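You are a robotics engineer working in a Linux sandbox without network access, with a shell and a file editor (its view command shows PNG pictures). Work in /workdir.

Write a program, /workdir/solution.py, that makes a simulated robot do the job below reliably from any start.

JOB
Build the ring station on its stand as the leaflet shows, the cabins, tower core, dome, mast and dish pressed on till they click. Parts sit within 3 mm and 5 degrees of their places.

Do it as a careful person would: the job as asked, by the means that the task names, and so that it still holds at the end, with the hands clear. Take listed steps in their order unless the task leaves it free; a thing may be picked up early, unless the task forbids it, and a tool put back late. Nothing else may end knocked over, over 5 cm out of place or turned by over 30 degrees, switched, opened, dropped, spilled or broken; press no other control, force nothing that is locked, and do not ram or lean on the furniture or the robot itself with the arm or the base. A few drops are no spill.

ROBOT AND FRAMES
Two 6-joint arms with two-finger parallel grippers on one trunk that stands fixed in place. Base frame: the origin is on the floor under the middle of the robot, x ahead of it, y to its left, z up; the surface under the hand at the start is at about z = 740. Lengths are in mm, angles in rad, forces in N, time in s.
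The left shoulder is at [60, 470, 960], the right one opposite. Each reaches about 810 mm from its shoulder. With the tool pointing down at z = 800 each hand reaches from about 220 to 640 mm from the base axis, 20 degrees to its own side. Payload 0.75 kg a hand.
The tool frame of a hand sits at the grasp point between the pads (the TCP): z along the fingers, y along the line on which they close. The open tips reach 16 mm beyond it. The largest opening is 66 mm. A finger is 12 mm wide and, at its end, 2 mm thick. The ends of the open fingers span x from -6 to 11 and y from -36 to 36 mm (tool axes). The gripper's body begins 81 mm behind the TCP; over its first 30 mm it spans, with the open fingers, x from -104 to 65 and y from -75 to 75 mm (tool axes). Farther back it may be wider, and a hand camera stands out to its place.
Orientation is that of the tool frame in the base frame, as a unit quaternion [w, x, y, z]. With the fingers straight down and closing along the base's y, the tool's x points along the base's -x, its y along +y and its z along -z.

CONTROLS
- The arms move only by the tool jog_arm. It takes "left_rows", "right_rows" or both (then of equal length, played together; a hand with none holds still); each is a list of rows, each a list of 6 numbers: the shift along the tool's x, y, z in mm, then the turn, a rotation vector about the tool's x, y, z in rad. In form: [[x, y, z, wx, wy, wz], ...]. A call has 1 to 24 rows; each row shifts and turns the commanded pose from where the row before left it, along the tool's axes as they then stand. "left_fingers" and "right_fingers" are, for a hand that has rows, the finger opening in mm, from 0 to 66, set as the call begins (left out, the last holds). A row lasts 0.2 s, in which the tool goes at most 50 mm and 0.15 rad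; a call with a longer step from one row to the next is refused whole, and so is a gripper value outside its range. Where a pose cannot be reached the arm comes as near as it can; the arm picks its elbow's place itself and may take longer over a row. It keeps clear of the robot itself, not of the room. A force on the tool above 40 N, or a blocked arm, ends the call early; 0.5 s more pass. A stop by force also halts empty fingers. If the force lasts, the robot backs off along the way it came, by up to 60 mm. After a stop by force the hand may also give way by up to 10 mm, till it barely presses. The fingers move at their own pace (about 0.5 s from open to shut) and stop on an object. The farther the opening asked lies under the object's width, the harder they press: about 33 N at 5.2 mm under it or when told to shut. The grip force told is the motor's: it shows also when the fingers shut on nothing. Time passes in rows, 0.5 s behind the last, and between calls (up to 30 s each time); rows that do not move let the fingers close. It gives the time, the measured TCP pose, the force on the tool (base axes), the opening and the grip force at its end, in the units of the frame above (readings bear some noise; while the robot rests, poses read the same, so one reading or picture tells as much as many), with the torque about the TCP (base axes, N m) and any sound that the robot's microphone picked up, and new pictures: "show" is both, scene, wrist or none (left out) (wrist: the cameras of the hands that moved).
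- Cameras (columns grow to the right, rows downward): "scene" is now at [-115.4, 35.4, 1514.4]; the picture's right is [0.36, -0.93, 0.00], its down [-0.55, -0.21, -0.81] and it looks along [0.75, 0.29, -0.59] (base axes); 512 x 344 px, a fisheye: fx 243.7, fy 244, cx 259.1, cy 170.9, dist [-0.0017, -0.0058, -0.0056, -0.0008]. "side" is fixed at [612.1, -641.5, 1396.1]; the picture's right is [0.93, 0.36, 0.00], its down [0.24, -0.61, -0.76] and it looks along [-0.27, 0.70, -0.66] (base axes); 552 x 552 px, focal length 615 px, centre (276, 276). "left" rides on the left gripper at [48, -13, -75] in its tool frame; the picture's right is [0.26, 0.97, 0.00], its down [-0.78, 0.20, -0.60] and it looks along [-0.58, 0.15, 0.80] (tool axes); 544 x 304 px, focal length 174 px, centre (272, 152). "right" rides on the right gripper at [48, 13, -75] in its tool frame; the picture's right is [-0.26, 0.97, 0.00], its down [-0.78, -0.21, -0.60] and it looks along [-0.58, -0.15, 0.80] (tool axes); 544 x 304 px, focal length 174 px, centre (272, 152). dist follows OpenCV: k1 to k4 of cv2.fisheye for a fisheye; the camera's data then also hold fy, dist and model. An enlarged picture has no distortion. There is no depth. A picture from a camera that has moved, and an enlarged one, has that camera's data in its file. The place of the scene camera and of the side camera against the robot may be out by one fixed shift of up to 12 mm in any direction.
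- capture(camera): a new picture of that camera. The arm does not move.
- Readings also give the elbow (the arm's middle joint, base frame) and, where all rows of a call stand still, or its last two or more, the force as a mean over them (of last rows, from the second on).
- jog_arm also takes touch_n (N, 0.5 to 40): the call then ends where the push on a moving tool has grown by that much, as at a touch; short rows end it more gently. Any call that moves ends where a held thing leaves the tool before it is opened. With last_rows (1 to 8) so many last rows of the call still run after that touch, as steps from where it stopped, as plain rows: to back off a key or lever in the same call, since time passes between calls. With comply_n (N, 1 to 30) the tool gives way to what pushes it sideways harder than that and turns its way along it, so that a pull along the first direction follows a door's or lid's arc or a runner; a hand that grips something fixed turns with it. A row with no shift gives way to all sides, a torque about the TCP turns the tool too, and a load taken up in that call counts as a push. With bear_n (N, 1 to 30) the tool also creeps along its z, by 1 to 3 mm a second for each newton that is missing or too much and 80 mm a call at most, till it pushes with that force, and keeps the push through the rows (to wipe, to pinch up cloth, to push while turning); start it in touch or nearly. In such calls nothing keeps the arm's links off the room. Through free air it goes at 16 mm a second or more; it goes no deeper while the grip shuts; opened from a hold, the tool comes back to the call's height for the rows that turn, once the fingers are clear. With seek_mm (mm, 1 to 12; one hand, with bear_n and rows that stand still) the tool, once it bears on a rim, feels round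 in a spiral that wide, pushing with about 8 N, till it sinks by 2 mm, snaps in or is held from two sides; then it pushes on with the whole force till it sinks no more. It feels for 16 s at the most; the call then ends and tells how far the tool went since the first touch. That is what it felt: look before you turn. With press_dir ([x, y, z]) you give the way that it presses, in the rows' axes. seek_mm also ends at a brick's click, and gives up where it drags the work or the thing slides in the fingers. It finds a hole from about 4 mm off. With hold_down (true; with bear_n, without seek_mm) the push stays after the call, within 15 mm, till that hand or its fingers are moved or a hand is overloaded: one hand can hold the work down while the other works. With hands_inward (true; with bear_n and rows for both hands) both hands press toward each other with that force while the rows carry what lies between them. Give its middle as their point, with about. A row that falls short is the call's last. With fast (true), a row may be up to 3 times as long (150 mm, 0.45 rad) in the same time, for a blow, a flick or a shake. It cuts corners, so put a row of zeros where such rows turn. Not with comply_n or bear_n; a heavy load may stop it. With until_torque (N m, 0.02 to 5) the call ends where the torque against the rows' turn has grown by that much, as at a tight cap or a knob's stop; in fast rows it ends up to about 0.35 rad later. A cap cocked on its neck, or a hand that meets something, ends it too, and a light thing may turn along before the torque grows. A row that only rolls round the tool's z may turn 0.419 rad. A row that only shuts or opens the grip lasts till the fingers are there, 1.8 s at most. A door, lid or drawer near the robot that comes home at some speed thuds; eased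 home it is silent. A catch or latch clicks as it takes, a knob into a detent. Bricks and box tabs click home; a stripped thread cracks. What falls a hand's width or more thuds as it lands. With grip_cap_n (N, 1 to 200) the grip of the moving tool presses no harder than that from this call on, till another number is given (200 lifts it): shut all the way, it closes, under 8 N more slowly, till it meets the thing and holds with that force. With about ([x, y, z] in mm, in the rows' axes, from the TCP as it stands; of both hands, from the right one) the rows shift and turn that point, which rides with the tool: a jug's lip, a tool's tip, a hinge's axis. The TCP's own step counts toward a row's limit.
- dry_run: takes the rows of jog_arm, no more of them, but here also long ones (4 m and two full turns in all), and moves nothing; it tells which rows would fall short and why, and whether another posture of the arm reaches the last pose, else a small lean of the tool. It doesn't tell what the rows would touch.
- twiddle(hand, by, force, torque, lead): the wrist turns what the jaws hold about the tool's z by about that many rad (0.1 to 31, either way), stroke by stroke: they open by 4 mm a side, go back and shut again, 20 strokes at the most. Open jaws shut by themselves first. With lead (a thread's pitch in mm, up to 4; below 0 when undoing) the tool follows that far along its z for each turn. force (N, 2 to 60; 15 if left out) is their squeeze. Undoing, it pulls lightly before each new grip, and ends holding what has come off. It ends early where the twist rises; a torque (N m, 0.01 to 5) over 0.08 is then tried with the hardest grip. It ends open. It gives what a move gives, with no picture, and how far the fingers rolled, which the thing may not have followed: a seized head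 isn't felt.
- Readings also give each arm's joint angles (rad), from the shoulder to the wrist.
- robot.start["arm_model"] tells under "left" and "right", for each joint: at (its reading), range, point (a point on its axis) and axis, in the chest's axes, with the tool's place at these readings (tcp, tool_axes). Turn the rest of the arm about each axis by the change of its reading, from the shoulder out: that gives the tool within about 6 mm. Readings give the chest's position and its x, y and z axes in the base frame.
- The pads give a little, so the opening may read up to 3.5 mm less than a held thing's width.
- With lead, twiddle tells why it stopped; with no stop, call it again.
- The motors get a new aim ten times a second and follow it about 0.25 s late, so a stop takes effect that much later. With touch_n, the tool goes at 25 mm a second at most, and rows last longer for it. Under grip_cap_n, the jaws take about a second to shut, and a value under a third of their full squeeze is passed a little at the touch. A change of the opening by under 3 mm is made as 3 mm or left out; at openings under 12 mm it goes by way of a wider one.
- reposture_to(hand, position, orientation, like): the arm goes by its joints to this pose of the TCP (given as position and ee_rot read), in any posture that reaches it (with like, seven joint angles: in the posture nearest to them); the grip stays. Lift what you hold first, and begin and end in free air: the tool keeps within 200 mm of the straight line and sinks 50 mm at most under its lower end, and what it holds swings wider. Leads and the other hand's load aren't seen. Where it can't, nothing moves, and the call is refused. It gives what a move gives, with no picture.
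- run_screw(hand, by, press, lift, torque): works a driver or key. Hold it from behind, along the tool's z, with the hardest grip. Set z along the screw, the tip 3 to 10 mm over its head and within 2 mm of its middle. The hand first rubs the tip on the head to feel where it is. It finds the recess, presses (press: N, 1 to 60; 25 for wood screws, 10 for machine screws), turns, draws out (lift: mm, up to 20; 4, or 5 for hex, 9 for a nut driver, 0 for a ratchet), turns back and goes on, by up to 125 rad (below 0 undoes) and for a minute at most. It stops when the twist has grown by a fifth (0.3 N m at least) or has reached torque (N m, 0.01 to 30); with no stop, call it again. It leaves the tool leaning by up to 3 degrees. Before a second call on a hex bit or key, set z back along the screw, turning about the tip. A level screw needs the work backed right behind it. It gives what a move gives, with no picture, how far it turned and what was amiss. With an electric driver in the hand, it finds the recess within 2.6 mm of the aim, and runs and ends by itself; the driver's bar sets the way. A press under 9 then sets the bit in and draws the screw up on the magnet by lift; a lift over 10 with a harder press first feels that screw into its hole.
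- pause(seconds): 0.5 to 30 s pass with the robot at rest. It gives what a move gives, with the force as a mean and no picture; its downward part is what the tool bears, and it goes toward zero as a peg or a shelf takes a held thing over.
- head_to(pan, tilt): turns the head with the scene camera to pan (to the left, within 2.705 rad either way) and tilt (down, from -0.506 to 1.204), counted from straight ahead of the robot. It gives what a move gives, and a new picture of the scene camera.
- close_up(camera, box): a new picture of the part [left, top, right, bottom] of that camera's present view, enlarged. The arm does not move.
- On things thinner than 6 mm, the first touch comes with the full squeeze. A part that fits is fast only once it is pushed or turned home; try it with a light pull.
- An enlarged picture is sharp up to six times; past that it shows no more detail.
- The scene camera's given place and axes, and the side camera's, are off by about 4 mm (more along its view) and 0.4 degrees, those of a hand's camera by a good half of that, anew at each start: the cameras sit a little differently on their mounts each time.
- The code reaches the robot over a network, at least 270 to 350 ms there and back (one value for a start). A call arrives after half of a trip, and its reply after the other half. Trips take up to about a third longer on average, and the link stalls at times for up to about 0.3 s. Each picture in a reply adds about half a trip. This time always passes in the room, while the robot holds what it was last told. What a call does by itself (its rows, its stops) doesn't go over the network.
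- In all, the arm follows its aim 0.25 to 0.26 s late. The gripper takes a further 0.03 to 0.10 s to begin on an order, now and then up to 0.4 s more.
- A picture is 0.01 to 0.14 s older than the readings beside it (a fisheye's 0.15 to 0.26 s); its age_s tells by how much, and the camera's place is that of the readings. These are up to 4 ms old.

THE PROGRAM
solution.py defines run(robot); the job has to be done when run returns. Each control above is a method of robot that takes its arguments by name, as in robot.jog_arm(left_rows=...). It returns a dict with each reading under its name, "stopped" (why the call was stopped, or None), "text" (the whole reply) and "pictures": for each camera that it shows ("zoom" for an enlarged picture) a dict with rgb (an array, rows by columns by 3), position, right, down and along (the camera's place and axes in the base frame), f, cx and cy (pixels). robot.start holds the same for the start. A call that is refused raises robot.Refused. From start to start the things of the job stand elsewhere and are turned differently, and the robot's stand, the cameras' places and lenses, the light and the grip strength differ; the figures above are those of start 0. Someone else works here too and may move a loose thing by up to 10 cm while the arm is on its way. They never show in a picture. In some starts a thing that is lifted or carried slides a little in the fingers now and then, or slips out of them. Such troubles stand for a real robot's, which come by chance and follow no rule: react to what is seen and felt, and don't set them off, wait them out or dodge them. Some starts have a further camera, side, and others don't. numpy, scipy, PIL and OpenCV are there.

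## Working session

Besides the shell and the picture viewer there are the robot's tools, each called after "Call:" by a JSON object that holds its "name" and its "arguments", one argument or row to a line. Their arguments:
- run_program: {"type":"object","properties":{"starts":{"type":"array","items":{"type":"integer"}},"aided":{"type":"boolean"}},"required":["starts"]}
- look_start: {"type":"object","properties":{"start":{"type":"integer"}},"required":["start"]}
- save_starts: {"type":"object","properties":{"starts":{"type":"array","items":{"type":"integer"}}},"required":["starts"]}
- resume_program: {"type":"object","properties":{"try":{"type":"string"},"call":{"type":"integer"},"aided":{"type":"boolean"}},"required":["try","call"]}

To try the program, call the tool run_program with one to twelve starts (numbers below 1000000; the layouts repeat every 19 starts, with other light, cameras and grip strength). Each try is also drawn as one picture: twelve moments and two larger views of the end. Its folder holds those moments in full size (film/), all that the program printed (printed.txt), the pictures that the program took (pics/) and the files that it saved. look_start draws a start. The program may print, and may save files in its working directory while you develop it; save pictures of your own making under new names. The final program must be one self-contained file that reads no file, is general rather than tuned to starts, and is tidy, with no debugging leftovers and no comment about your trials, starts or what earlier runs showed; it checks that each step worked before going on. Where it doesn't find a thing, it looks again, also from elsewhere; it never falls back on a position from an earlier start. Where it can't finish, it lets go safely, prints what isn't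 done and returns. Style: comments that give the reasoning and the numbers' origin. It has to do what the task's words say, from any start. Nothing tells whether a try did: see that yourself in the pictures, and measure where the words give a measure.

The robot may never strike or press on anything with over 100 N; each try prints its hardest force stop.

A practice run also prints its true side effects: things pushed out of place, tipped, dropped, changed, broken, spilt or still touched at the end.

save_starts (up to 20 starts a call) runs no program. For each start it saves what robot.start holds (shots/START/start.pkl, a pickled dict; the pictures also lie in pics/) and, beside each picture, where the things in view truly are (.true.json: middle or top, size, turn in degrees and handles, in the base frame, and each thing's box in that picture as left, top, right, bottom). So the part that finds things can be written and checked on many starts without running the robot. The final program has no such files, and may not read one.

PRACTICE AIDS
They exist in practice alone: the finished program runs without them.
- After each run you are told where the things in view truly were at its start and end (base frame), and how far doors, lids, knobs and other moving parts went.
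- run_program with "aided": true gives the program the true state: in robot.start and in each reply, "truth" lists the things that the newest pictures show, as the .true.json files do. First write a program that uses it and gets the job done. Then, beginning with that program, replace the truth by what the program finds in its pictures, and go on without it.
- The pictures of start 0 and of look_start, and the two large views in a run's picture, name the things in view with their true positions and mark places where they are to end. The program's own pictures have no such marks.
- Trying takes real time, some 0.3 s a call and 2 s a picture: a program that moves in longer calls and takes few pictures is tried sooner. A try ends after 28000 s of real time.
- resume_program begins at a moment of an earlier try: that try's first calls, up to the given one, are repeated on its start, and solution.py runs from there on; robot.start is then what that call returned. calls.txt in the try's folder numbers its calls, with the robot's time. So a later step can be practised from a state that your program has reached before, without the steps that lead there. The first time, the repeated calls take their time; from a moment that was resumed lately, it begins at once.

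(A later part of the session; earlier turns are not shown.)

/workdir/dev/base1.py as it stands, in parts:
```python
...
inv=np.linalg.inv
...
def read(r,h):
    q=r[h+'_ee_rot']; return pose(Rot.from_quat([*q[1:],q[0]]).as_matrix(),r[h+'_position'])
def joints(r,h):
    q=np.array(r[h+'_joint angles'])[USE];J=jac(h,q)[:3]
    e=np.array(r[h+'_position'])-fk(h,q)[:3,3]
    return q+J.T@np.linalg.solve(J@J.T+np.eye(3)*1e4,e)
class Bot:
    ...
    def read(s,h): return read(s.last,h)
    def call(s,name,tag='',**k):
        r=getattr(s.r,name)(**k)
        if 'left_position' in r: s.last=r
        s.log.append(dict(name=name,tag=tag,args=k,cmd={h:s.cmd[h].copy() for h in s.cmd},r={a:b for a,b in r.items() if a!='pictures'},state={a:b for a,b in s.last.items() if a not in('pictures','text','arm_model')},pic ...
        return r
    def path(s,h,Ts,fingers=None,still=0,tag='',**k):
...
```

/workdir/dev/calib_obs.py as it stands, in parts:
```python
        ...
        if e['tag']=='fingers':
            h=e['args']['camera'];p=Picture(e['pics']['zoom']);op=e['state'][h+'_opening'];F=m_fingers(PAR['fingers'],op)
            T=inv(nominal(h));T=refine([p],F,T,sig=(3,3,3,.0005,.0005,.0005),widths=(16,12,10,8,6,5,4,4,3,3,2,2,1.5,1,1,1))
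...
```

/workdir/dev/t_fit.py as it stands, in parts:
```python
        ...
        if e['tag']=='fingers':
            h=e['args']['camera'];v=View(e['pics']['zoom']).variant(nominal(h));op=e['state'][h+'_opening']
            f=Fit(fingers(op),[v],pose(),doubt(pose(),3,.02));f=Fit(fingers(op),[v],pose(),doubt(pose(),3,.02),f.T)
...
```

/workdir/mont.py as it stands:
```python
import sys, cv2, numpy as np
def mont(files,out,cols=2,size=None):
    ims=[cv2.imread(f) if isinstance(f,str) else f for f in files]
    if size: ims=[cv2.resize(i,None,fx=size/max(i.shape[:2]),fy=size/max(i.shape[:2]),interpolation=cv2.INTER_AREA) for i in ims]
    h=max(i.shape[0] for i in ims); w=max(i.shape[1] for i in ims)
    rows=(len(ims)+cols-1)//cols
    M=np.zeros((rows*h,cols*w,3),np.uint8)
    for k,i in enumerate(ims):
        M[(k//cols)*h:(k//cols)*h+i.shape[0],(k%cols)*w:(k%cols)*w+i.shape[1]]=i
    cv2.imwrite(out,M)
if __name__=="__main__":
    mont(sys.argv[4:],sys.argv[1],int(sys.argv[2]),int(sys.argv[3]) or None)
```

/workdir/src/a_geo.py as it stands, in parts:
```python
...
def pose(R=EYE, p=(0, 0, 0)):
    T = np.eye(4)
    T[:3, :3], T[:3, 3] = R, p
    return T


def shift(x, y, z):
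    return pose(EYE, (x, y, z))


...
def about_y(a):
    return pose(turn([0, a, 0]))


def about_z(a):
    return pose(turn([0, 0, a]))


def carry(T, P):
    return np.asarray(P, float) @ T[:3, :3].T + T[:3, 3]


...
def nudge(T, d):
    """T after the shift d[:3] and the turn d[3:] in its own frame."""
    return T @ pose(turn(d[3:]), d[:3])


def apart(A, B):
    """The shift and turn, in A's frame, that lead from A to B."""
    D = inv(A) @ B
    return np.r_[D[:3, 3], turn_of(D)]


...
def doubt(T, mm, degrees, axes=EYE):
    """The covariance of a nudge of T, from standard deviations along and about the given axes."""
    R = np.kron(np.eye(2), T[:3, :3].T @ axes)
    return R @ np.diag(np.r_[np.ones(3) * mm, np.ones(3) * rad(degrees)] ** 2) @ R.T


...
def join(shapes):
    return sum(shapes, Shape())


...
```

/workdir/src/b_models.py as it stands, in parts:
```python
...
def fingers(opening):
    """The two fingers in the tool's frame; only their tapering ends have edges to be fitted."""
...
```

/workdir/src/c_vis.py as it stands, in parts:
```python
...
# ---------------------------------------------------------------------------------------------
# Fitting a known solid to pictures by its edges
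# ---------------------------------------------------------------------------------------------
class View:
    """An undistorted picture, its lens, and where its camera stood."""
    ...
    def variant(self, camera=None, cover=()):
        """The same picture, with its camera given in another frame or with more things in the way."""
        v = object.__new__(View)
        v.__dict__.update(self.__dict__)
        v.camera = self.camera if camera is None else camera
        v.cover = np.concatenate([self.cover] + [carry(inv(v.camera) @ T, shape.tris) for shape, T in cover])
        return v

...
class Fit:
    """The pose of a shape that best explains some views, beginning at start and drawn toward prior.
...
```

```bash
cd /workdir/src; cat > d_arm.py <<'EOF'
from c_vis import *

# ---------------------------------------------------------------------------------------------
# The arms
# ---------------------------------------------------------------------------------------------

# Link lengths and joint ranges as robot.start["arm_model"] gives them. The upper arm is cranked.
UPPER, CRANK, FORE, HAND = np.hypot(300, 60), np.arctan2(60, 300), 300., 199.7
LOW = np.array([-3.05, -1.81, .2, -3.05, .2, -3.05])       # the wrist's pitch stays off its dead point at 0
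HIGH = np.array([3.05, 1.22, 3.1, 3.05, 2.19, 3.05])
STRETCH = 594.      # farthest from the shoulder that the wrist is sent; the arm is straight at 606
DOWN = pose(np.diag([-1., 1., -1.]))
TIP = np.array([3.65, 0., 15.6])       # the middle of the fingers' ends in the tool's frame


def spin(a, i, j):
    """Rotation matrices for an array of angles, turning axis i toward axis j."""
    R = np.tile(EYE, np.shape(a) + (1, 1))
    R[..., i, i] = R[..., j, j] = np.cos(a)
    R[..., j, i] = np.sin(a)
    R[..., i, j] = -np.sin(a)
    return R


class Trouble(Exception):
    """A step didn't go as planned; the caller looks again and tries anew."""


class Arm:
    """One arm with its hand and camera.

    The motors' readings are off by a fixed angle in each joint, which calibration finds. Poses
    here are true ones; only aim, the pose last commanded, is in the readings' terms."""

    def __init__(self, robot, name):
        self.robot, self.name = robot, name
        self.side = 1 if name == 'right' else -1
        self.shoulder = np.array([60., -470. * self.side, 960.])
        self.offset, self.reach = np.zeros(6), np.zeros(3)
        self.note(robot.start)
        self.aim = self.forward(self.q)
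        self.eye_read = inv(self.aim) @ View(robot.start['pictures'][name]).camera
        self.eye = self.eye_read
        # Friction leaves each joint short of its command: by this much when it was last moving
        # down its scale, and by this much when up. Each settling move refreshes the figures.
        self.lag = np.array([[4, 22, 10, 5, 5, 5], [-4, -4, -5, -5, -5, -5]]) * 1e-3

    def forward(self, q):
        s = self.side
        A = spin(s * q[0], 0, 1)
        F = A @ spin(q[1] + q[2], 2, 0)
        R = F @ spin(s * q[3], 0, 1) @ spin(q[4], 2, 0) @ spin(s * q[5], 0, 1)
        return pose(R, self.shoulder + UPPER * (A @ spin(q[1] + CRANK, 2, 0))[:, 2] + FORE * F[:, 2] + HAND * R[:, 2])

    def inverse(self, T):
        """The joint angles, elbow up, for a pose or an array of poses; stretched out where too far."""
        s = self.side
        w = T[..., :3, 3] - HAND * T[..., :3, 2] - self.shoulder
        d = norm(w, axis=-1)
        yaw = np.arctan2(w[..., 1], w[..., 0])
        bend = np.arccos(np.clip((d * d - UPPER ** 2 - FORE ** 2) / (2 * UPPER * FORE), -1, 1))
        lean = np.arccos(w[..., 2] / d) - np.arctan2(FORE * np.sin(bend), UPPER + FORE * np.cos(bend))
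        M = spin(-lean - bend, 2, 0) @ spin(-yaw, 0, 1) @ T[..., :3, :3]
        return np.stack([s * yaw, lean - CRANK, bend + CRANK, s * np.arctan2(M[..., 1, 2], M[..., 0, 2]),
                         np.arccos(np.clip(M[..., 2, 2], -1, 1)), s * np.arctan2(M[..., 2, 1], -M[..., 2, 0])], -1)

    def tool(self, q=None):
        return self.forward((self.q if q is None else q) + self.offset) @ shift(*self.reach)

    def joints_for(self, T):
        return self.inverse(T @ shift(*-self.reach)) - self.offset

    def strain(self, T):
        """How awkward poses are for this arm: 0 when easy, infinite when out of reach."""
        q = self.joints_for(T)
        bend = q[..., 2] - CRANK - .015
        d = np.sqrt(UPPER ** 2 + FORE ** 2 + 2 * UPPER * FORE * np.cos(np.maximum(bend, 0)))
        room = np.minimum(q - LOW, HIGH - q).min(-1)
        cost = (np.maximum(d - 555, 0) / 25) ** 2 + (np.maximum(.35 - room, 0) / .15) ** 2 + .3 * q[..., 3] ** 2
        return np.where((d < STRETCH) & (room > .08) & (np.abs(q[..., 3]) < 2), cost, np.inf)

    def note(self, reply):
        """Takes in a reply's readings. The joints are told to 1 mrad; the position sharpens them."""
        q = np.array(reply[self.name + '_joint angles'])[[0, 1, 3, 4, 5, 6]]
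        p = self.forward(q)[:3, 3]
        J = np.array([self.forward(q + d)[:3, 3] - p for d in np.eye(6) * 1e-4]).T * 1e4
        self.q = q + J.T @ np.linalg.solve(J @ J.T + 1e4 * EYE, reply[self.name + '_position'] - p)
        self.opening = reply[self.name + '_opening']
        self.force = np.array(reply[self.name + '_wrist_force'])
        self.reply = reply

    def jog(self, rows, opening=None, **how):
        args = {self.name + '_rows': [[float(x) for x in row] for row in rows]}
        if opening is not None:
            args[self.name + '_fingers'] = float(np.clip(opening, 0, 66))
        self.note(self.robot.jog_arm(show='none', **args, **how))
        return self.reply

    def play(self, path, opening=None, **how):
        """Commands the joint angles in path, one set to a row."""
        for first in range(0, len(path), 24):
            rows = []
            for q in path[first:first + 24]:
                T = self.forward(q)
                rows.append(apart(self.aim, T))
                self.aim = T
            if self.jog(rows, opening, **how)['stopped']:
                self.lose_aim()
                raise Trouble(self.reply['stopped'])

    def lose_aim(self):
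        """After a call that moved the command by itself, the readings are all that tells of it."""
        self.aim = self.forward(self.q - self.lag.mean(0))
        self.aim_known = False

    aim_known = True

    def fix_aim(self):
        """In free air, an absolute move to where the hand already is makes the command known again."""
        if not self.aim_known:
            x, y, z, w = Rotation.from_matrix(self.aim[:3, :3]).as_quat()
            self.note(self.robot.reposture_to(hand=self.name, position=self.aim[:3, 3].tolist(), orientation=[w, x, y, z]))
            self.aim_known = True

    def follow(self, stops, pace=40., opening=None, **how):
        """Runs through the joint angles in stops at pace mm a row, easing in and out.

        Each joint's command leads by the lag that friction will cause in its direction."""
        stops = np.array([self.q] + list(stops))
        way = np.sign(np.diff(stops, axis=0)) * (np.abs(np.diff(stops, axis=0)) > 5e-4)
        aims = np.r_[[self.inverse(self.aim)], stops[1:] - self.lag.mean(0) + way * (self.lag[0] - self.lag[1]) / 2]
        fine = np.concatenate([np.linspace(a, b, 12, endpoint=False) for a, b in zip(aims, aims[1:])] + [aims[-1:]])
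        poses = [self.forward(q) for q in fine]
        steps = np.array([apart(A, B) for A, B in zip(poses, poses[1:])])
        run = np.r_[0, np.cumsum(np.maximum(norm(steps[:, :3], axis=1) / pace, norm(steps[:, 3:], axis=1) / .12))]
        n = int(run[-1] + 1)
        shares = np.minimum(np.minimum(np.arange(1, n + 3), np.arange(n + 2, 0, -1)), 2.5) if n > 3 else np.ones(n)
        at = np.cumsum(shares) / shares.sum() * run[-1]
        self.play(np.array([np.interp(at, run, column) for column in fine.T]).T, opening, **how)
        self.learn(way[-1] * (np.abs(self.q - stops[-2]) > 1e-3))

    def learn(self, way):
        lag = self.q - self.inverse(self.aim)
        for k, moved in enumerate((way < 0, way > 0)):
            self.lag[k, moved] = lag[moved]

    def line(self, T, pace=15., **how):
        """A straight move."""
        A = self.tool()
        d = apart(A, T)
        n = int(norm(d[:3]) / 15) + 1
        self.follow([self.joints_for(nudge(A, d * (k + 1) / n)) for k in range(n)], pace, **how)

    def settle(self, T, within=.4, point=TIP, tries=6):
        """Corrects by the readings until the point (tool frame) is within so many mm of its place."""
        goal = self.joints_for(T)
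        for _ in range(tries):
            now = self.tool()
            if norm(carry(now, point) - carry(T, point)) < within and norm(apart(now, T)[3:]) < .015 * within + .004:
                return
            before, e = self.q, goal - self.q
            way = np.sign(e) * (np.abs(e) > np.array([2, 2, 3, 8, 6, 30]) * 1e-4)
            aim = self.inverse(self.aim)
            fresh = goal - np.where(way > 0, self.lag[1], self.lag[0])
            aim = np.where(way > 0, np.maximum(fresh, aim + e), np.where(way < 0, np.minimum(fresh, aim + e), aim))
            self.play([aim])
            self.learn(way * ((self.q - before) * way > 4e-4))

    def grip(self, opening, **how):
        self.jog([[0] * 6] * 2, opening, **how)

    def zoom(self, box):
        view = View(self.robot.close_up(camera=self.name, box=[float(x) for x in box])['pictures']['zoom'])
        view.q = self.inverse(view.camera @ inv(self.eye_read))
        view.tool = self.tool(view.q)
        return view.variant(view.tool @ self.eye)

    def look(self, points, border=1.25):
        """An enlarged picture that takes in these points."""
        lens = self.robot.start['pictures'][self.name]
        size = np.array(lens['rgb'].shape[1::-1], float)
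        C = carry(inv(self.tool() @ self.eye), points)
        uv = np.clip(C[:, :2] / np.maximum(C[:, 2:], 1) * lens['f'] + (lens['cx'], lens['cy']), 0, size)
        half = size / 2 * np.clip((np.ptp(uv, axis=0) * border / size).max(), 1 / 6, 1)
        middle = np.clip((uv.min(0) + uv.max(0)) / 2, half, size - half)
        view = self.zoom([*middle - half, *middle + half])
        return view.variant(cover=[(fingers(self.opening), view.tool)])

    def find_eye(self):
        """The camera sits some mm off its nominal place; the open fingertips in its picture tell how."""
        tips = [TIP + (0, y, z) for y in (-38, 38) for z in (0, -15)]
        view = self.look(tips, 1.15)
        view = View.variant(view, self.eye_read)
        view.cover = view.cover[:0]
        shape, T = fingers(self.opening), pose()
        for _ in range(3):
            fit = Fit(shape, [view], pose(), doubt(pose(), 3, .02), T)
            T = fit.T
        if fit.match < .6:
            raise Trouble('the fingertips are not clear in the picture')
        self.eye = inv(T) @ self.eye_read
EOF
cat > /workdir/dev/rec.py <<'EOF'
"""dev only: wraps the robot, logs calls to calls.log, keeps the last truth"""
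import numpy as np, time, pickle, os
class Rec:
    def __init__(s,robot):
        s.r=robot;s.start=robot.start;s.Refused=robot.Refused;s.truth={};s.f=open('log.txt','a');s.t=0;s.n=0;s.take(robot.start)
    def take(s,r):
        if r.get('truth'): s.last_truth=r['truth']
        s.t=r.get('time_s',s.t)
    def say(s,*a):
        print('%6.1f #%d'%(s.t,s.n),*a,file=s.f,flush=True)
    def __getattr__(s,name):
        fn=getattr(s.r,name)
        def call(**k):
            r=fn(**k);s.n+=1;s.take(r)
            if name!='close_up':
                ex=[l for l in r['text'].split('\n') if not l.startswith(('left_','right_','time_s','chest','head pan')) and l.strip()]
                if ex: s.say('   >',name,{a:b for a,b in k.items() if 'rows' not in a and a!='show'},' / '.join(ex)[:400])
            return r
        return call
EOF
cat > /workdir/solution.py <<'EOF'
import sys; sys.path[:0]=['/workdir/src','/workdir/dev']
from dv import *
from d_arm import *
from rec import Rec
def run(robot):
    R=Rec(robot);rng=np.random.default_rng(0)
    left,a=Arm(R,'left'),Arm(R,'right')
    R.say(a.eye_read[:3].ravel().round(4).tolist())
    left.follow([left.joints_for(shift(200,520,1100)@DOWN)])
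    a.find_eye();R.say('eye',(inv(a.eye_read)@a.eye)[:3,3])
    play=a.play
    def spy(path,*x,**k):
        play(path,*x,**k);R.say('  rows',len(path),'e',((a.q-a.joints_for(T))*1e3).round(1),'lag',((a.q-a.inverse(a.aim))*1e3).round(1),'tip',(carry(a.tool(),TIP)-carry(T,TIP)).round(2))
    a.play=spy
    for i in range(5):
        while True:
            B=shift(rng.uniform(380,560),rng.uniform(-300,0),880)@about_z(rng.uniform(-2,2))@DOWN@about_y(rng.uniform(-.7,.7))
            if np.isfinite(a.strain(B)): break
        R.say('target',B[:3,3],a.strain(B))
        T=shift(0,0,30)@B;a.follow([a.joints_for(shift(0,0,70)@B),a.joints_for(T)])
        for z in(10,3,0):
            T=shift(0,0,z)@B;R.say(' z',z);a.line(T,8);a.settle(T)
        a.lose_aim();a.fix_aim();R.say('fix','lag',((a.q-a.inverse(a.aim))*1e3).round(1))
EOF
```

```text
(no output)
```

Call:
{"name": "run_program", "arguments": {
  "starts": [1]
}}

```text
start 1: the program crashed; ended at 4 s after 2 calls; force stops 0; side effects: none; picture: runs/008_start1/film.png
truly, at the start (base frame, mm): station stand middle [433.0, -14.0, 773.0], turned -100.0 degrees; ring segment middle [622.0, 231.0, 745.0], turned -81.0 degrees; cabin middle [535.0, 174.0, 754.0], turned -87.0 degrees; ring segment middle [477.0, 285.0, 750.0], turned -87.0 degrees; cabin middle [470.0, 184.0, 754.0], turned 172.0 degrees; ring segment middle [419.0, 283.0, 750.0], turned -87.0 degrees; cabin middle [407.0, 168.0, 754.0], turned -87.0 degrees; ring segment middle [331.0, 290.0, 750.0], turned 54.0 degrees; cabin middle [343.0, 165.0, 754.0], turned -87.0 degrees; deck ring middle [478.0, -290.0, 750.0], turned 88.0 degrees; solar panel middle [546.0, -195.0, 785.0], turned -90.0 degrees; solar panel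 middle [546.0, -285.0, 785.0], turned -90.0 degrees; tower core middle [378.0, -162.0, 759.0], turned -106.0 degrees; dome middle [417.0, -217.0, 756.0], turned 64.0 degrees; mast middle [354.0, -180.0, 751.0], turned 171.0 degrees; radar dish middle [340.0, -316.0, 754.0], turned -173.0 degrees
truly, at the end (base frame, mm): station stand middle [433.0, -14.0, 773.0], turned -100.0 degrees; ring segment middle [622.0, 231.0, 745.0], turned -81.0 degrees; cabin middle [535.0, 174.0, 754.0], turned -87.0 degrees; ring segment middle [477.0, 285.0, 750.0], turned -87.0 degrees; cabin middle [470.0, 184.0, 754.0], turned 172.0 degrees; ring segment middle [419.0, 283.0, 750.0], turned -87.0 degrees; cabin middle [407.0, 168.0, 754.0], turned -87.0 degrees; ring segment middle [331.0, 290.0, 750.0], turned 54.0 degrees; cabin middle [343.0, 165.0, 754.0], turned -87.0 degrees; deck ring middle [478.0, -290.0, 750.0], turned 88.0 degrees; solar panel middle [546.0, -195.0, 785.0], turned -90.0 degrees; solar panel middle [546.0, -285.0, 785.0], turned -90.0 degrees; tower core middle [378.0, -162.0, 759.0], turned -106.0 degrees; dome middle [417.0, -217.0, 756.0], turned 64.0 degrees; mast middle [354.0, -180.0, 751.0], turned 171.0 degrees; radar dish middle [340.0, -316.0, 754.0], turned -173.0 degrees
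Traceback (most recent call last):
  File "solution.py", line 10, in run
    a.find_eye();R.say('eye',(inv(a.eye_read)@a.eye)[:3,3])
    ~~~~~~~~~~^^
  File "/workdir/src/d_arm.py", line 200, in find_eye
    raise Trouble('the fingertips are not clear in the picture')
d_arm.Trouble: the fingertips are not clear in the picture
```

```bash
cd /workdir/runs/008_start1; cat log.txt; ls pics; cat pics/002_zoom.json; cat calls.txt
```

```text
   0.0 #0 [-0.2581, -0.7744, -0.5776, 47.7176, 0.9661, -0.2075, -0.1535, 12.6526, -0.001, -0.5977, 0.8017, -75.1404]
   3.9 #1    > jog_arm {} left joints allow a turn about the tool's z of: [2.618, -3.316]
000_left.json
000_left.png
000_right.json
000_right.png
000_scene.json
000_scene.png
000_side.json
000_side.png
002_zoom.json
002_zoom.png
{"position": [254.1, -172.0, 1169.1], "right": [0.2542, 0.967, -0.0132], "down": [0.7822, -0.1976, 0.591], "along": [0.5689, -0.1605, -0.8066], "f": 1044.6, "cx": 109.5, "cy": 911.4, "age_s": 0.031}1 3.9 s jog_arm
2 4.2 s close_up
```

View /workdir/runs/008_start1/pics/002_zoom.png

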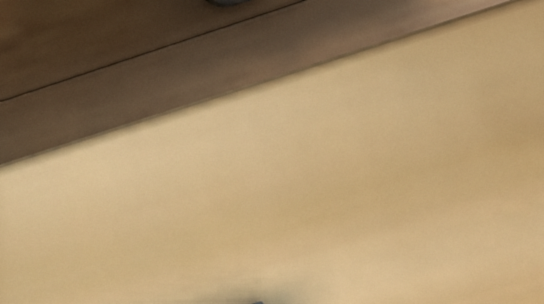

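```bash
cd /workdir/src; python3 - <<'EOF'
s=open('d_arm.py').read()
s=s.replace("""        tips = [TIP + (0, y, z) for y in (-38, 38) for z in (0, -15)]
        view = self.look(tips, 1.15)
        view = View.variant(view, self.eye_read)
        view.cover = view.cover[:0]
""","""        tips = [TIP + (0, y, z) for y in (-42, 42) for z in (0, -20)]
        view = self.zoom(carry(self.tool(), tips)).variant(self.eye_read)
""")
old=s[s.index("    def zoom(self, box):"):s.index("    def find_eye")]
new='''    def zoom(self, points, border=1.25):
        """An enlarged picture that takes in these points."""
        lens = self.robot.start['pictures'][self.name]
        size = np.array(lens['rgb'].shape[1::-1], float)
        C = carry(inv(self.tool() @ self.eye), points)
        uv = np.clip(C[:, :2] / np.maximum(C[:, 2:], 1) * lens['f'] + (lens['cx'], lens['cy']), 0, size)
        half = size / 2 * np.clip((np.ptp(uv, axis=0) * border / size).max(), 1 / 6, 1)
        middle = np.clip((uv.min(0) + uv.max(0)) / 2, half, size - half)
        view = View(self.robot.close_up(camera=self.name, box=np.r_[middle - half, middle + half].tolist())['pictures']['zoom'])
        view.q = self.inverse(view.camera @ inv(self.eye_read))
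        view.tool = self.tool(view.q)
        return view.variant(view.tool @ self.eye)

    def look(self, points, border=1.25):
        view = self.zoom(points, border)
        return view.variant(cover=[(fingers(self.opening), view.tool)])

'''
s=s.replace(old,new)
open('d_arm.py','w').write(s)
EOF
cd ..; sed -i "s/ex=\[l for l in r\['text'\].split('\\\\n') if not l.startswith((/&'left joints','right joints',/" dev/rec.py; sed -i "s/^    a.find_eye();/    a.follow([a.joints_for(shift(450,-200,950)@DOWN)]);a.find_eye();/" solution.py; grep -n "ex=" dev/rec.py
```

```text
16:                ex=[l for l in r['text'].split('\n') if not l.startswith(('left joints','right joints','left_','right_','time_s','chest','head pan')) and l.strip()]
```

Call:
{"name": "run_program", "arguments": {
  "starts": [1],
  "aided": true
}}

```text
start 1: the program ran to its end; ended at 127 s after 99 calls; force stops 0; side effects: none; picture: runs/009_start1/film.png
truly, at the start (base frame, mm): station stand middle [433.0, -14.0, 773.0], turned -100.0 degrees; ring segment middle [622.0, 231.0, 745.0], turned -81.0 degrees; cabin middle [535.0, 174.0, 754.0], turned -87.0 degrees; ring segment middle [477.0, 285.0, 750.0], turned -87.0 degrees; cabin middle [470.0, 184.0, 754.0], turned 172.0 degrees; ring segment middle [419.0, 283.0, 750.0], turned -87.0 degrees; cabin middle [407.0, 168.0, 754.0], turned -87.0 degrees; ring segment middle [331.0, 290.0, 750.0], turned 54.0 degrees; cabin middle [343.0, 165.0, 754.0], turned -87.0 degrees; deck ring middle [478.0, -290.0, 750.0], turned 88.0 degrees; solar panel middle [546.0, -195.0, 785.0], turned -90.0 degrees; solar panel middle [546.0, -285.0, 785.0], turned -90.0 degrees; tower core middle [378.0, -162.0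, 759.0], turned -106.0 degrees; dome middle [417.0, -217.0, 756.0], turned 64.0 degrees; mast middle [354.0, -180.0, 751.0], turned 171.0 degrees; radar dish middle [340.0, -316.0, 754.0], turned -173.0 degrees
truly, at the end (base frame, mm): station stand middle [353.0, -19.0, 773.0], turned -96.0 degrees; ring segment middle [622.0, 231.0, 745.0], turned -81.0 degrees; cabin middle [535.0, 174.0, 754.0], turned -87.0 degrees; ring segment middle [477.0, 285.0, 750.0], turned -87.0 degrees; cabin middle [470.0, 184.0, 754.0], turned 172.0 degrees; ring segment middle [419.0, 283.0, 750.0], turned -87.0 degrees; cabin middle [407.0, 168.0, 754.0], turned -87.0 degrees; ring segment middle [331.0, 290.0, 750.0], turned 54.0 degrees; cabin middle [343.0, 165.0, 754.0], turned -87.0 degrees; deck ring middle [478.0, -290.0, 750.0], turned 88.0 degrees; solar panel middle [546.0, -195.0, 785.0], turned -90.0 degrees; solar panel middle [546.0, -285.0, 785.0], turned -90.0 degrees; tower core middle [378.0, -162.0, 759.0], turned -106.0 degrees; dome middle [417.0, -217.0, 756.0], turned 64.0 degrees; mast middle [354.0, -180.0, 751.0], turned 171.0 degrees; radar dish middle [340.0, -316.0, 754.0], turned -173.0 degrees
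```

```bash
cd /workdir/runs/009_start1; cat log.txt | cut -c1-150
```

```text
   0.0 #0 [-0.2581, -0.7744, -0.5776, 47.7176, 0.9661, -0.2075, -0.1535, 12.6526, -0.001, -0.5977, 0.8017, -75.1404]
   6.3 #3 eye [-1.01 -2.41 -4.07]
   6.3 #3 target [477.85 -19.48 880.  ] 0.1187086203041278
  10.8 #4   rows 16 e [ -0.5   2.  -10.5   3.5   4.2   4. ] lag [ -1.3  -5.  -15.5  -1.5  10.8   2.4] tip [1.29 1.74 2.82]
  10.8 #4  z 10
  12.3 #5   rows 3 e [-0.6 -0.7  3.3 -7.3 -1.9 10.1] lag [ -1.3  -5.7 -12.2  -8.8   8.8  12.5] tip [ 0.28 -1.46 -1.16]
  13.4 #6   rows 1 e [ 0.4  3.4 -9.7 -0.3  3.6 -5.9] lag [-3.6 -2.4  2.1 -9.  -1.4  6.6] tip [1.03 1.65 1.41]
  14.5 #7   rows 1 e [ 0.4  3.2 -4.9  3.8  3.5  6.1] lag [  2.8  25.2 -17.1  -5.   12.3   1.1] tip [-0.19  1.15 -0.11]
  15.7 #8   rows 1 e [-0.8  0.3 11.6 -3.5 -8.4 -7.9] lag [ 2.  25.5 -5.5  1.5  3.9 -1.3] tip [-0.37 -2.58 -4.27]
  16.8 #9   rows 1 e [-1.  -1.  -3.7  3.4  8.3  3.1] lag [-4.6 24.5 -1.6 -5.6  6.9  1.8] tip [-0.47  0.34  1.66]
  17.8 #10   rows 1 e [ 2.4  0.1 -5.7 -7.3  6.9  8.1] lag [ -2.2  -2.3 -11.1  -5.8  13.8   9.9] tip [-0.89  1.08  1.17]
  18.8 #11   rows 1 e [ 2.3  1.2 -4.3 -5.5 -4.3  3.1] lag [  4.4  -1.2 -15.4 -11.2   9.5  13. ] tip [0.89 1.35 0.9 ]
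  18.8 #11  z 3
  20.1 #12   rows 2 e [ 2.5  1.5 -4.7  0.   3.3 -1. ] lag [  4.5  -0.9 -20.2 -11.2  12.8  12. ] tip [-0.84  1.74  0.68]
  21.1 #13   rows 1 e [ 0.4  1.7  4.7  4.9 -1.5 -6. ] lag [  4.9  26.2 -15.5  -6.3  11.3   7. ] tip [-1.26 -0.3  -2.44]
  22.2 #14   rows 1 e [-1.5  1.7  4.1  7.  -1.8 -5. ] lag [ 3.4 27.9  2.5  1.3  5.1 -3.2] tip [-0.27 -0.79 -2.02]
  23.3 #15   rows 1 e [-1.  -0.5  0.6 -0.2 -1.7  6. ] lag [-3.2 27.4  3.1  1.   3.4  2.9] tip [ 0.69 -0.45  0.18]
  24.3 #16   rows 1 e [ 0.4 -1.1 -3.1 -1.9  0.2 -8. ] lag [-2.8 -2.  -0.1 -0.7  3.6  4.1] tip [0.67 0.63 1.79]
  25.4 #17   rows 1 e [ 0.2 -0.8  5.5  2.1 -0.1  2. ] lag [  3.6  -2.9 -10.   -9.1   3.2   4.9] tip [-1.3  -0.73 -1.45]
  26.4 #18   rows 1 e [-0.2  0.7  0.7  4.9  0.7 -1. ] lag [ 3.2 -2.2  0.6  5.9  4.   1.9] tip [-0.44  0.18 -0.44]
  26.4 #18  z 0
  27.4 #19   rows 1 e [-0.5  1.8 -2.3  2.8  1.1  1.4] lag [ -0.2  -0.4 -12.3  -6.4  12.5   5.5] tip [ 0.26  0.36 -0.12]
  28.4 #20   rows 1 e [ -0.2   2.3  -2.6 -11.1  -1.2   8.4] lag [ -3.1  29.7 -14.9 -10.1  11.3  12.5] tip [ 1.22 -0.78 -1.05]
  29.7 #21   rows 1 e [ 1.1 -0.3 -2.  -2.3 -0.7  1.4] lag [ -2.   29.4 -16.9 -12.4   2.9  13.9] tip [0.23 0.66 0.88]
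  30.7 #22   rows 1 e [ -1.7  -0.6   3.7   9.9   2.3 -11.6] lag [  1.7  -1.  -13.2  -2.5   5.2   0.9] tip [-0.87 -0.54 -0.63]
  31.8 #23   rows 1 e [-2.2  3.1 -3.3  2.8 -5.2  1.4] lag [-4.3  2.1 -2.6  0.3  6.1  2.3] tip [ 2.44 -0.06 -0.07]
  32.8 #24   rows 1 e [ 1.3  3.1 -3.3  0.7 -5.2  1.4] lag [ -3.   32.5 -16.4   1.1  -0.    2.3] tip [ 0.92  1.24 -0.18]
  33.9 #25   rows 1 e [ 1.2 -3.   3.9  0.7  1.1 -2.6] lag [  2.8  29.5 -12.5   1.    1.1  -1.7] tip [-1.45 -0.07  0.27]
  35.0 #26 fix lag [-0.6 15.  -1.  -7.6  4.6  8.1]
  35.0 #26 target [ 534.33 -289.92  880.  ] 0.0530389759102439
  38.0 #27   rows 11 e [  0.7   5.5   1.9 -10.9   4.9  -2.7] lag [  0.    7.7 -10.6 -13.4  11.   11.2] tip [-1.96 -1.54 -4.29]
  38.0 #27  z 10
  39.2 #28   rows 2 e [  1.1  -2.8   9.3   6.9  -6.2 -10.6] lag [ 0.5  4.9 -1.2 -6.5  4.9  0.6] tip [-1.78  0.67 -1.02]
  40.3 #29   rows 1 e [  1.    1.7   9.    3.9  -6.8 -11.6] lag [  2.7   6.6   7.8   5.   -5.7 -11. ] tip [-1.86  0.1  -3.3 ]
  41.3 #30   rows 1 e [ 1.   2.4  0.3 -8.1  7.1  5.4] lag [ 3.6 31.9  8.1 -3.2  1.4 -5.6] tip [-1.89 -0.69 -2.12]
  42.4 #31   rows 1 e [-0.4  0.3  1.3 -0.6  4.2  5.4] lag [ 3.2 32.2  9.1 -7.   9.1  6. ] tip [-1.27 -0.33 -0.85]
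  43.4 #32   rows 1 e [-0.1  0.7  0.6  1.6 -4.3 -3.6] lag [-3.1 32.9  9.7 -4.9  4.8  2.4] tip [ 0.66  0.06 -0.21]
  44.5 #33   rows 1 e [ 0.1 -0.2  0.7  1.6 -4.3 -1.6] lag [-2.9 32.7 10.3 -1.6 -2.9 -7.2] tip [0.67 0.16 0.19]
  45.5 #34   rows 1 e [ 0.5 -0.5 -0.3  1.7 -4.1 -1.6] lag [-2.5 32.4 10.   0.1 -7.  -7.2] tip [0.89 0.47 0.69]
  45.5 #34  z 3
  46.9 #35   rows 3 e [ 1.2 -1.1 -0.1 -2.9  2.6  4.9] lag [  1.3   5.5  -1.3 -10.    7.3   7.3] tip [-0.62  0.23  0.28]
  48.0 #36   rows 1 e [ 1.4  2.7  0.7 -1.7  0.9  0.9] lag [  4.6   8.2  -0.6 -11.7   8.2   8.2] tip [-0.89  0.3  -1.73]
  49.0 #37   rows 1 e [ 0.7 -1.5  1.4  7.3 -2.6 -2.1] lag [ 5.3 31.2 11.4 -4.4  5.6  5.2] tip [0.04 1.22 0.8 ]
  50.1 #38   rows 1 e [-0.1 -2.3 -0.1 -2.   1.3 -2.1] lag [ 5.2  6.  11.3 -5.2  2.7  5.2] tip [ 0.02 -0.27  1.01]
  51.2 #39   rows 1 e [-0.3 -0.9 -2.4 -2.9  0.7 -2.1] lag [ 5.1  5.   9.  -8.1  6.3  5.2] tip [ 0.82 -0.29  1.1 ]
  52.2 #40   rows 1 e [-0.9  0.5  0.2  1.8 -0.3 -2.1] lag [-3.9  5.5 -1.1 -6.3  6.   5.2] tip [ 0.12 -0.21 -0.22]
  52.2 #40  z 0
  53.3 #41   rows 1 e [-0.1  0.3 -0.4  1.4 -0.4 -2.1] lag [-3.1  5.8 -1.5 -4.9  5.6  6.1] tip [0.2  0.16 0.08]
  54.3 #42 fix lag [ 1.4 19.2  5.  -8.   7.1  4.4]
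  54.3 #42 target [ 535.37 -137.56  880.  ] 2.1783641570620382
  58.8 #43   rows 18 e [-3.2  9.6  4.9  8.6 -2.3  5.2] lag [-2.  40.8  3.3  3.7  3.3 -2. ] tip [-0.94 -0.69 -7.2 ]
  58.8 #43  z 10
  60.1 #44   rows 2 e [ 0.7  3.1 -9.1  8.1  6.4 -0.5] lag [-2.3 43.9 -5.8  2.9  9.7 -2.5] tip [-1.03  1.9   0.8 ]
  61.1 #45   rows 1 e [ 0.3 -4.   9.5 -0.7 -7.9  2.5] lag [ 5.5 39.9  3.7  2.1  1.9  0.5] tip [-0.01  0.   -0.52]
  62.1 #46   rows 1 e [-1.8  5.9 -2.  -0.8  0.7  2.5] lag [ 3.6 11.8  9.3  2.1  2.6  0.5] tip [ 0.53 -1.14 -2.82]
  63.1 #47   rows 1 e [-1.1  2.2  1.1 -0.6 -0.9  0.5] lag [-3.3 42.2  4.9  2.3  1.7 -1.5] tip [ 0.23 -0.75 -1.63]
  64.2 #48   rows 1 e [-1.   2.1 -4.5 -0.5  5.4  0.5] lag [-4.3 44.3  4.8  2.4  7.1 -1.5] tip [ 0.09 -0.78  0.11]
  65.2 #49   rows 1 e [ 0.4 -2.5 -4.9 -0.7 -5.9  0.5] lag [-3.9 41.8 -0.1  2.2  1.1 -1.5] tip [1.96 1.63 2.97]
  66.2 #50   rows 1 e [-0.7 -4.7  6.9 -0.4 -6.   0.5] lag [ 2.9  7.   6.8  2.5 -4.9 -1.5] tip [ 0.45 -0.27  0.67]
  66.2 #50  z 3
  67.3 #51   rows 1 e [-1.3 -1.2 -9.5 -0.5 11.1  0.1] lag [-5.2 10.5 -2.7  2.4 12.2 -2.5] tip [ 0.38 -0.81  3.59]
  68.3 #52   rows 1 e [  0.1   0.7  18.4  -0.7 -19.1   0.1] lag [-5.1 11.2 15.6  2.2 -6.9 -2.5] tip [-0.04 -0.11 -5.91]
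  69.5 #53   rows 1 e [  0.8   1.  -21.9  -0.5  15.4  -1.9] lag [-4.4 42.9 -6.3  2.4  8.6 -4.5] tip [0.92 1.12 6.  ]
  70.6 #54   rows 1 e [ 0.5 -1.7  6.  -0.6 -5.2 -1.9] lag [ 3.4 41.2 -0.3  2.3  3.3 -4.5] tip [-0.13  0.08 -0.82]
  71.7 #55   rows 1 e [-1.6  2.2 -1.7 -2.7  3.  -1.9] lag [ 1.8 13.4 -2.   0.2  6.3 -4.5] tip [ 0.5  -1.5  -0.72]
  72.8 #56   rows 1 e [ 2.   3.8 -1.4 -2.4  1.6  2.1] lag [-3.  45.  -3.4 -2.2  7.9 -0.5] tip [-0.67  0.31 -1.73]
  73.9 #57   rows 1 e [ 1.6 -0.3  1.   2.5 -2.9  2.1] lag [ 3.4 44.7 -2.4  0.3  5.1 -0.5] tip [-0.52  1.45 -0.19]
  73.9 #57  z 0
  75.5 #58   rows 3 e [ -3.4  -5.5  18.4   2.5 -10.7  -3.9] lag [ 0.   8.  16.1  4.6 -5.6  2.2] tip [-0.29 -2.   -2.41]
  76.5 #59   rows 1 e [-0.7  1.3 -1.8  1.   3.1 -2.9] lag [-3.8  9.2 14.2  5.6 -2.5 -5.4] tip [-0.2  -0.41 -0.22]
  77.5 #60   rows 1 e [ 0.2  1.  -2.6 -2.7  3.6 -3.9] lag [-3.6 45.7 11.6  2.9  1.1 -6.4] tip [ 0.06 -0.56  0.27]
  78.5 #61   rows 1 e [ 0.1 -9.5  0.2 -2.7 -5.3 -2.9] lag [-3.6 36.1 11.8 -2.4 -4.3 -9.3] tip [1.88 0.81 5.55]
  79.9 #62   rows 1 e [ 0.  -9.2 11.2  4.3 -7.5  6.1] lag [ -3.7   0.   22.8   1.9 -11.7  -0.3] tip [-0.59  0.73  1.88]
  81.0 #63   rows 1 e [  0.5  10.7 -13.2   2.5  13.6  -0.9] lag [-3.3 10.8  9.7  5.4  1.9  1.2] tip [-1.29  0.03 -2.31]
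  82.1 #64   rows 1 e [ 0.2  6.4 -1.8 -0.7 -0.9 -2.9] lag [ 0.2 42.5  7.9  4.7  1.  -0.8] tip [ 0.01 -0.06 -3.12]
  83.1 #65 fix lag [-2.  23.9 13.9  3.2 -2.7 -4. ]
  83.1 #65 target [ 385.1  -262.72  880.  ] 0.00014748214904728934
  87.2 #66   rows 16 e [ 3.1 -7.6 -8.3 -5.   6.   6.2] lag [ 1.3  3.1 -0.4 -1.7  7.  -3.1] tip [1.58 1.18 5.1 ]
  87.2 #66  z 10
  89.2 #67   rows 6 e [ 1.3 -0.2  0.5 -1.6 -2.3  1.9] lag [1.3 2.9 0.1 0.3 4.7 3.2] tip [ 0.19  0.31 -0.14]
  89.2 #67  z 3
  90.3 #68   rows 1 e [ 1.2 -1.9  1.4 -1.5 -1.3  1.5] lag [1.2 1.1 1.5 0.4 3.4 2.7] tip [-0.11  0.11  0.36]
  90.3 #68  z 0
  91.3 #69   rows 1 e [ 1.1  5.6 -0.5 -1.5  2.2  1.3] lag [1.1 6.6 1.  0.4 5.6 2.5] tip [-0.72 -0.36 -1.88]
  92.3 #70   rows 1 e [-0.1 -9.2 -0.4 -2.1  1.6 -2.7] lag [ 1.  33.3  0.5 -1.7  7.1 -1.5] tip [ 0.83 -0.03  3.65]
  93.4 #71   rows 1 e [ 0.5 -2.6  0.2  1.3 -1.7 -3.7] lag [ 1.6  4.   0.7 -0.4  5.4 -2.5] tip [0.2  0.68 0.86]
  94.6 #72   rows 1 e [ 0.1  2.6  1.1 -2.  -2.1 -3.7] lag [ 1.8  6.6  1.7  2.8 -0.2 -6.8] tip [ 0.03 -0.41 -1.32]
  95.6 #73   rows 1 e [-0.9 -4.1  1.   1.   2.1 -0.7] lag [ 0.7 29.2 10.6  0.6  1.9 -7.5] tip [-0.27 -0.33  1.44]
  96.7 #74   rows 1 e [-0.4 -3.  -0.1 -1.7  0.2 -0.7] lag [-4.   3.6 10.5  1.1  5.6 -7.5] tip [ 0.5  -0.26  1.16]
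  97.8 #75   rows 1 e [ 0.  -0.9 -0.1 -1.5 -1.9  1.3] lag [-3.9  2.8 10.5 -0.9  3.5 -5.5] tip [0.59 0.03 0.27]
  98.8 #76 fix lag [-1.1 16.2  5.7  0.8  3.7 -3.1]
  98.8 #76 target [ 490.77 -184.9   880.  ] 0.12852978613419702
 102.7 #77   rows 15 e [ 2.9 -1.6  2.1  3.7  0.9  2. ] lag [ 1.9  1.2  2.9  4.3  6.5 -5.5] tip [-1.74  1.24 -0.14]
 102.7 #77  z 10
 104.1 #78   rows 3 e [ 2.6  2.1  1.8  1.7 -4.6  1. ] lag [ 4.4  3.3  4.7  2.7  1.8 -4.5] tip [-0.71  1.55 -1.95]
 105.3 #79   rows 1 e [ 0.1  2.3 -1.   1.8  1.4  3. ] lag [ 4.5 31.5  9.5  4.5  3.3 -2.5] tip [-0.46  0.03 -1.03]
 106.3 #80   rows 1 e [-0.9  1.8 -1.3  2.   1.4  3. ] lag [ 3.5 33.3  3.3  6.5  4.7 -2.5] tip [-0.15 -0.28 -0.75]
 107.3 #81   rows 1 e [ 3.1  1.3 -1.1 -4.8  0.8  3. ] lag [-0.9 34.6  2.2  1.7  5.5 -2.5] tip [-0.15  0.9   0.26]
 108.4 #82   rows 1 e [ 1.9  0.7  0.4 -3.4 -2.4  4. ] lag [ 6.4 35.4  2.6 -1.6  3.1 -1.5] tip [ 0.22  0.73 -0.18]
 109.5 #83   rows 1 e [-0.4  0.4 -0.4  3.3 -1.  -3. ] lag [ 6.  35.7  9.1  1.7  2.2 -1.8] tip [-0.19  0.35 -0.56]
 110.5 #84   rows 1 e [-0.6 -0.9 -0.2  1.  -1.2  3. ] lag [-1.4 34.8  2.4  2.8  1.  -1.6] tip [0.24 0.11 0.28]
 110.5 #84  z 3
 112.1 #85   rows 3 e [-0.1  1.   2.3  0.2 -0.7 -1.7] lag [-0.9  4.3  4.9  3.   2.5 -3.3] tip [-0.36 -0.39 -1.11]
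 113.2 #86   rows 1 e [-0.1  1.4  2.3  0.2 -0.8  1.3] lag [-0.9 36.2 11.4  3.   1.3 -0.3] tip [-0.38 -0.39 -1.3 ]
 114.2 #87   rows 1 e [-0.1  0.4  2.5  0.4 -1.3  1.3] lag [-1.  36.6 13.9  3.1  0.1 -0.3] tip [-0.28 -0.29 -0.89]
 115.2 #88   rows 1 e [-0.   0.1 -1.5  0.4 -1.1  1.3] lag [-0.9 36.7 12.4  3.2 -1.  -0.3] tip [0.35 0.44 0.18]
 116.3 #89   rows 1 e [ 0.  -0.5 -2.1  0.2 -1.4  1.3] lag [-0.8 36.   2.7  2.9 -2.4 -0.3] tip [0.55 0.64 0.67]
 117.3 #90   rows 1 e [-0.2  0.8  0.2  0.1 -0.6  1.3] lag [-1.1  5.1  2.9  2.9 -3.1 -0.3] tip [ 0.04 -0.07 -0.53]
 118.3 #91   rows 1 e [-0.4  1.4  0.9  0.3  0.7  3.3] lag [-1.4 38.   3.6  3.1 -2.4  1.7] tip [-0.28 -0.48 -0.91]
 118.3 #91  z 0
 119.7 #92   rows 3 e [0.2 5.  0.2 0.4 3.2 1.2] lag [ 2.7 10.1  3.1  2.6  5.7 -2.1] tip [-0.91 -0.74 -2.37]
 120.9 #93   rows 1 e [-0.2  5.   0.2  0.2  1.2  1.2] lag [ 2.3 41.5  3.1  2.5  6.9 -2.1] tip [-0.5  -0.62 -2.48]
 122.0 #94   rows 1 e [-0.1  1.2  0.2  0.3 -1.9  1.2] lag [-1.  42.8  3.1  2.5  5.  -2.1] tip [ 0.16  0.14 -0.81]
 123.0 #95   rows 1 e [ 0.2 -3.5 -0.2  0.3 -2.5  1.2] lag [-0.6 39.3  2.7  2.6 -4.9 -2.1] tip [0.48 0.76 1.57]
 124.1 #96   rows 1 e [-2.7 -4.3  0.6  0.8  3.8  1.2] lag [ 3.3  5.8  3.5  3.  -1.1 -2.1] tip [ 0.24 -1.49  2.17]
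 125.2 #97   rows 1 e [-2.9  0.8  0.3  0.7 -8.6  3.2] lag [-3.7  6.6 12.7  2.9 -3.6 -0.1] tip [ 1.82 -0.02 -1.07]
 126.3 #98   rows 1 e [-0.6  0.1 -1.2  0.6  1.4  3.2] lag [-4.3 39.4 11.2  2.8 -2.3  3.1] tip [ 0.05 -0.2   0.26]
 127.3 #99 fix lag [-0.2 22.9  6.1  2.9  1.8 -1.9]
```

```bash
cat > /workdir/solution.py <<'EOF'
import sys; sys.path[:0]=['/workdir/src','/workdir/dev']
from dv import *
from d_arm import *
from rec import Rec
def run(robot):
    R=Rec(robot);rng=np.random.default_rng(0)
    left,a=Arm(R,'left'),Arm(R,'right')
    left.follow([left.joints_for(shift(200,520,1100)@DOWN)])
    B=shift(470,-80,960)@about_z(.7)@DOWN
    out=[]
    def jog(rows,tag,**k):
        for r in rows: a.aim=nudge(a.aim,np.array(r,float))
        r=a.jog(rows,**k);out.append((tag,a.q.copy(),a.inverse(a.aim),a.force,r['right_wrist_torque'],a.tool(),a.aim.copy()))
    for tag,rows,n,k in(('1x.1',[[0,0,.1,0,0,0]],8,{}),('1x.3',[[0,0,.3,0,0,0]],8,{}),('1x1',[[0,0,1,0,0,0]],8,{}),('1x3',[[0,0,3,0,0,0]],8,{}),('6x.5',[[0,0,.5,0,0,0]]*6,8,{}),('20x.15',[[0,0,.15,0,0,0]]*20,5,{}),('1x3+3',[[0,0,3,0,0,0]]+[[0]*6]*3,8,{}),('1x3touch',[[0,0,3,0,0,0]],8,dict(touch_n=15)),
            ('side.3',[[0,.3,0,0,0,0]],12,{}),('rot.002',[[0,0,0,0,.002,0]],12,{})):
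        a.follow([a.joints_for(shift(0,0,30)@B),a.joints_for(B)]);jog([[0,0,2,0,0,0]]*4,tag)
        for i in range(n): jog(rows,tag,**k)
    pickle.dump(out,open('o.pkl','wb'))
EOF
```

```text
(no output)
```

Call:
{"name": "run_program", "arguments": {
  "starts": [2],
  "aided": true
}}

```text
start 2: the program ran to its end; ended at 162 s after 108 calls; force stops 0; side effects: none; picture: runs/010_start2/film.png
truly, at the start (base frame, mm): station stand middle [506.0, -56.0, 773.0], turned -89.0 degrees; ring segment middle [665.0, 270.0, 745.0], turned 109.0 degrees; cabin middle [588.0, 127.0, 754.0], turned -90.0 degrees; ring segment middle [534.0, 241.0, 750.0], turned -90.0 degrees; cabin middle [524.0, 127.0, 754.0], turned -90.0 degrees; ring segment middle [476.0, 241.0, 750.0], turned -90.0 degrees; cabin middle [458.0, 145.0, 754.0], turned 95.0 degrees; ring segment middle [418.0, 240.0, 750.0], turned -90.0 degrees; cabin middle [383.0, 129.0, 754.0], turned -10.0 degrees; deck ring middle [515.0, -299.0, 750.0], turned 138.0 degrees; solar panel middle [596.0, -239.0, 785.0], turned -93.0 degrees; solar panel middle [591.0, -329.0, 785.0], turned -93.0 degrees; tower core middle [501.0, -207.0, 759.0], turned -123.0 degrees; dome middle [431.0, -216.0, 756.0], turned -93.0 degrees; mast middle [449.0, -329.0, 751.0], turned -76.0 degrees; radar dish middle [393.0, -337.0, 754.0], turned -8.0 degrees
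truly, at the end (base frame, mm): station stand middle [506.0, -56.0, 773.0], turned -89.0 degrees; ring segment middle [665.0, 270.0, 745.0], turned 109.0 degrees; cabin middle [588.0, 127.0, 754.0], turned -90.0 degrees; ring segment middle [534.0, 241.0, 750.0], turned -90.0 degrees; cabin middle [524.0, 127.0, 754.0], turned -90.0 degrees; ring segment middle [476.0, 241.0, 750.0], turned -90.0 degrees; cabin middle [458.0, 145.0, 754.0], turned 95.0 degrees; ring segment middle [418.0, 240.0, 750.0], turned -90.0 degrees; cabin middle [383.0, 129.0, 754.0], turned -10.0 degrees; deck ring middle [515.0, -299.0, 750.0], turned 138.0 degrees; solar panel middle [596.0, -239.0, 785.0], turned -93.0 degrees; solar panel middle [591.0, -329.0, 785.0], turned -93.0 degrees; tower core middle [501.0, -207.0, 759.0], turned -123.0 degrees; dome middle [431.0, -216.0, 756.0], turned -93.0 degrees; mast middle [449.0, -329.0, 751.0], turned -76.0 degrees; radar dish middle [393.0, -337.0, 754.0], turned -8.0 degrees
```

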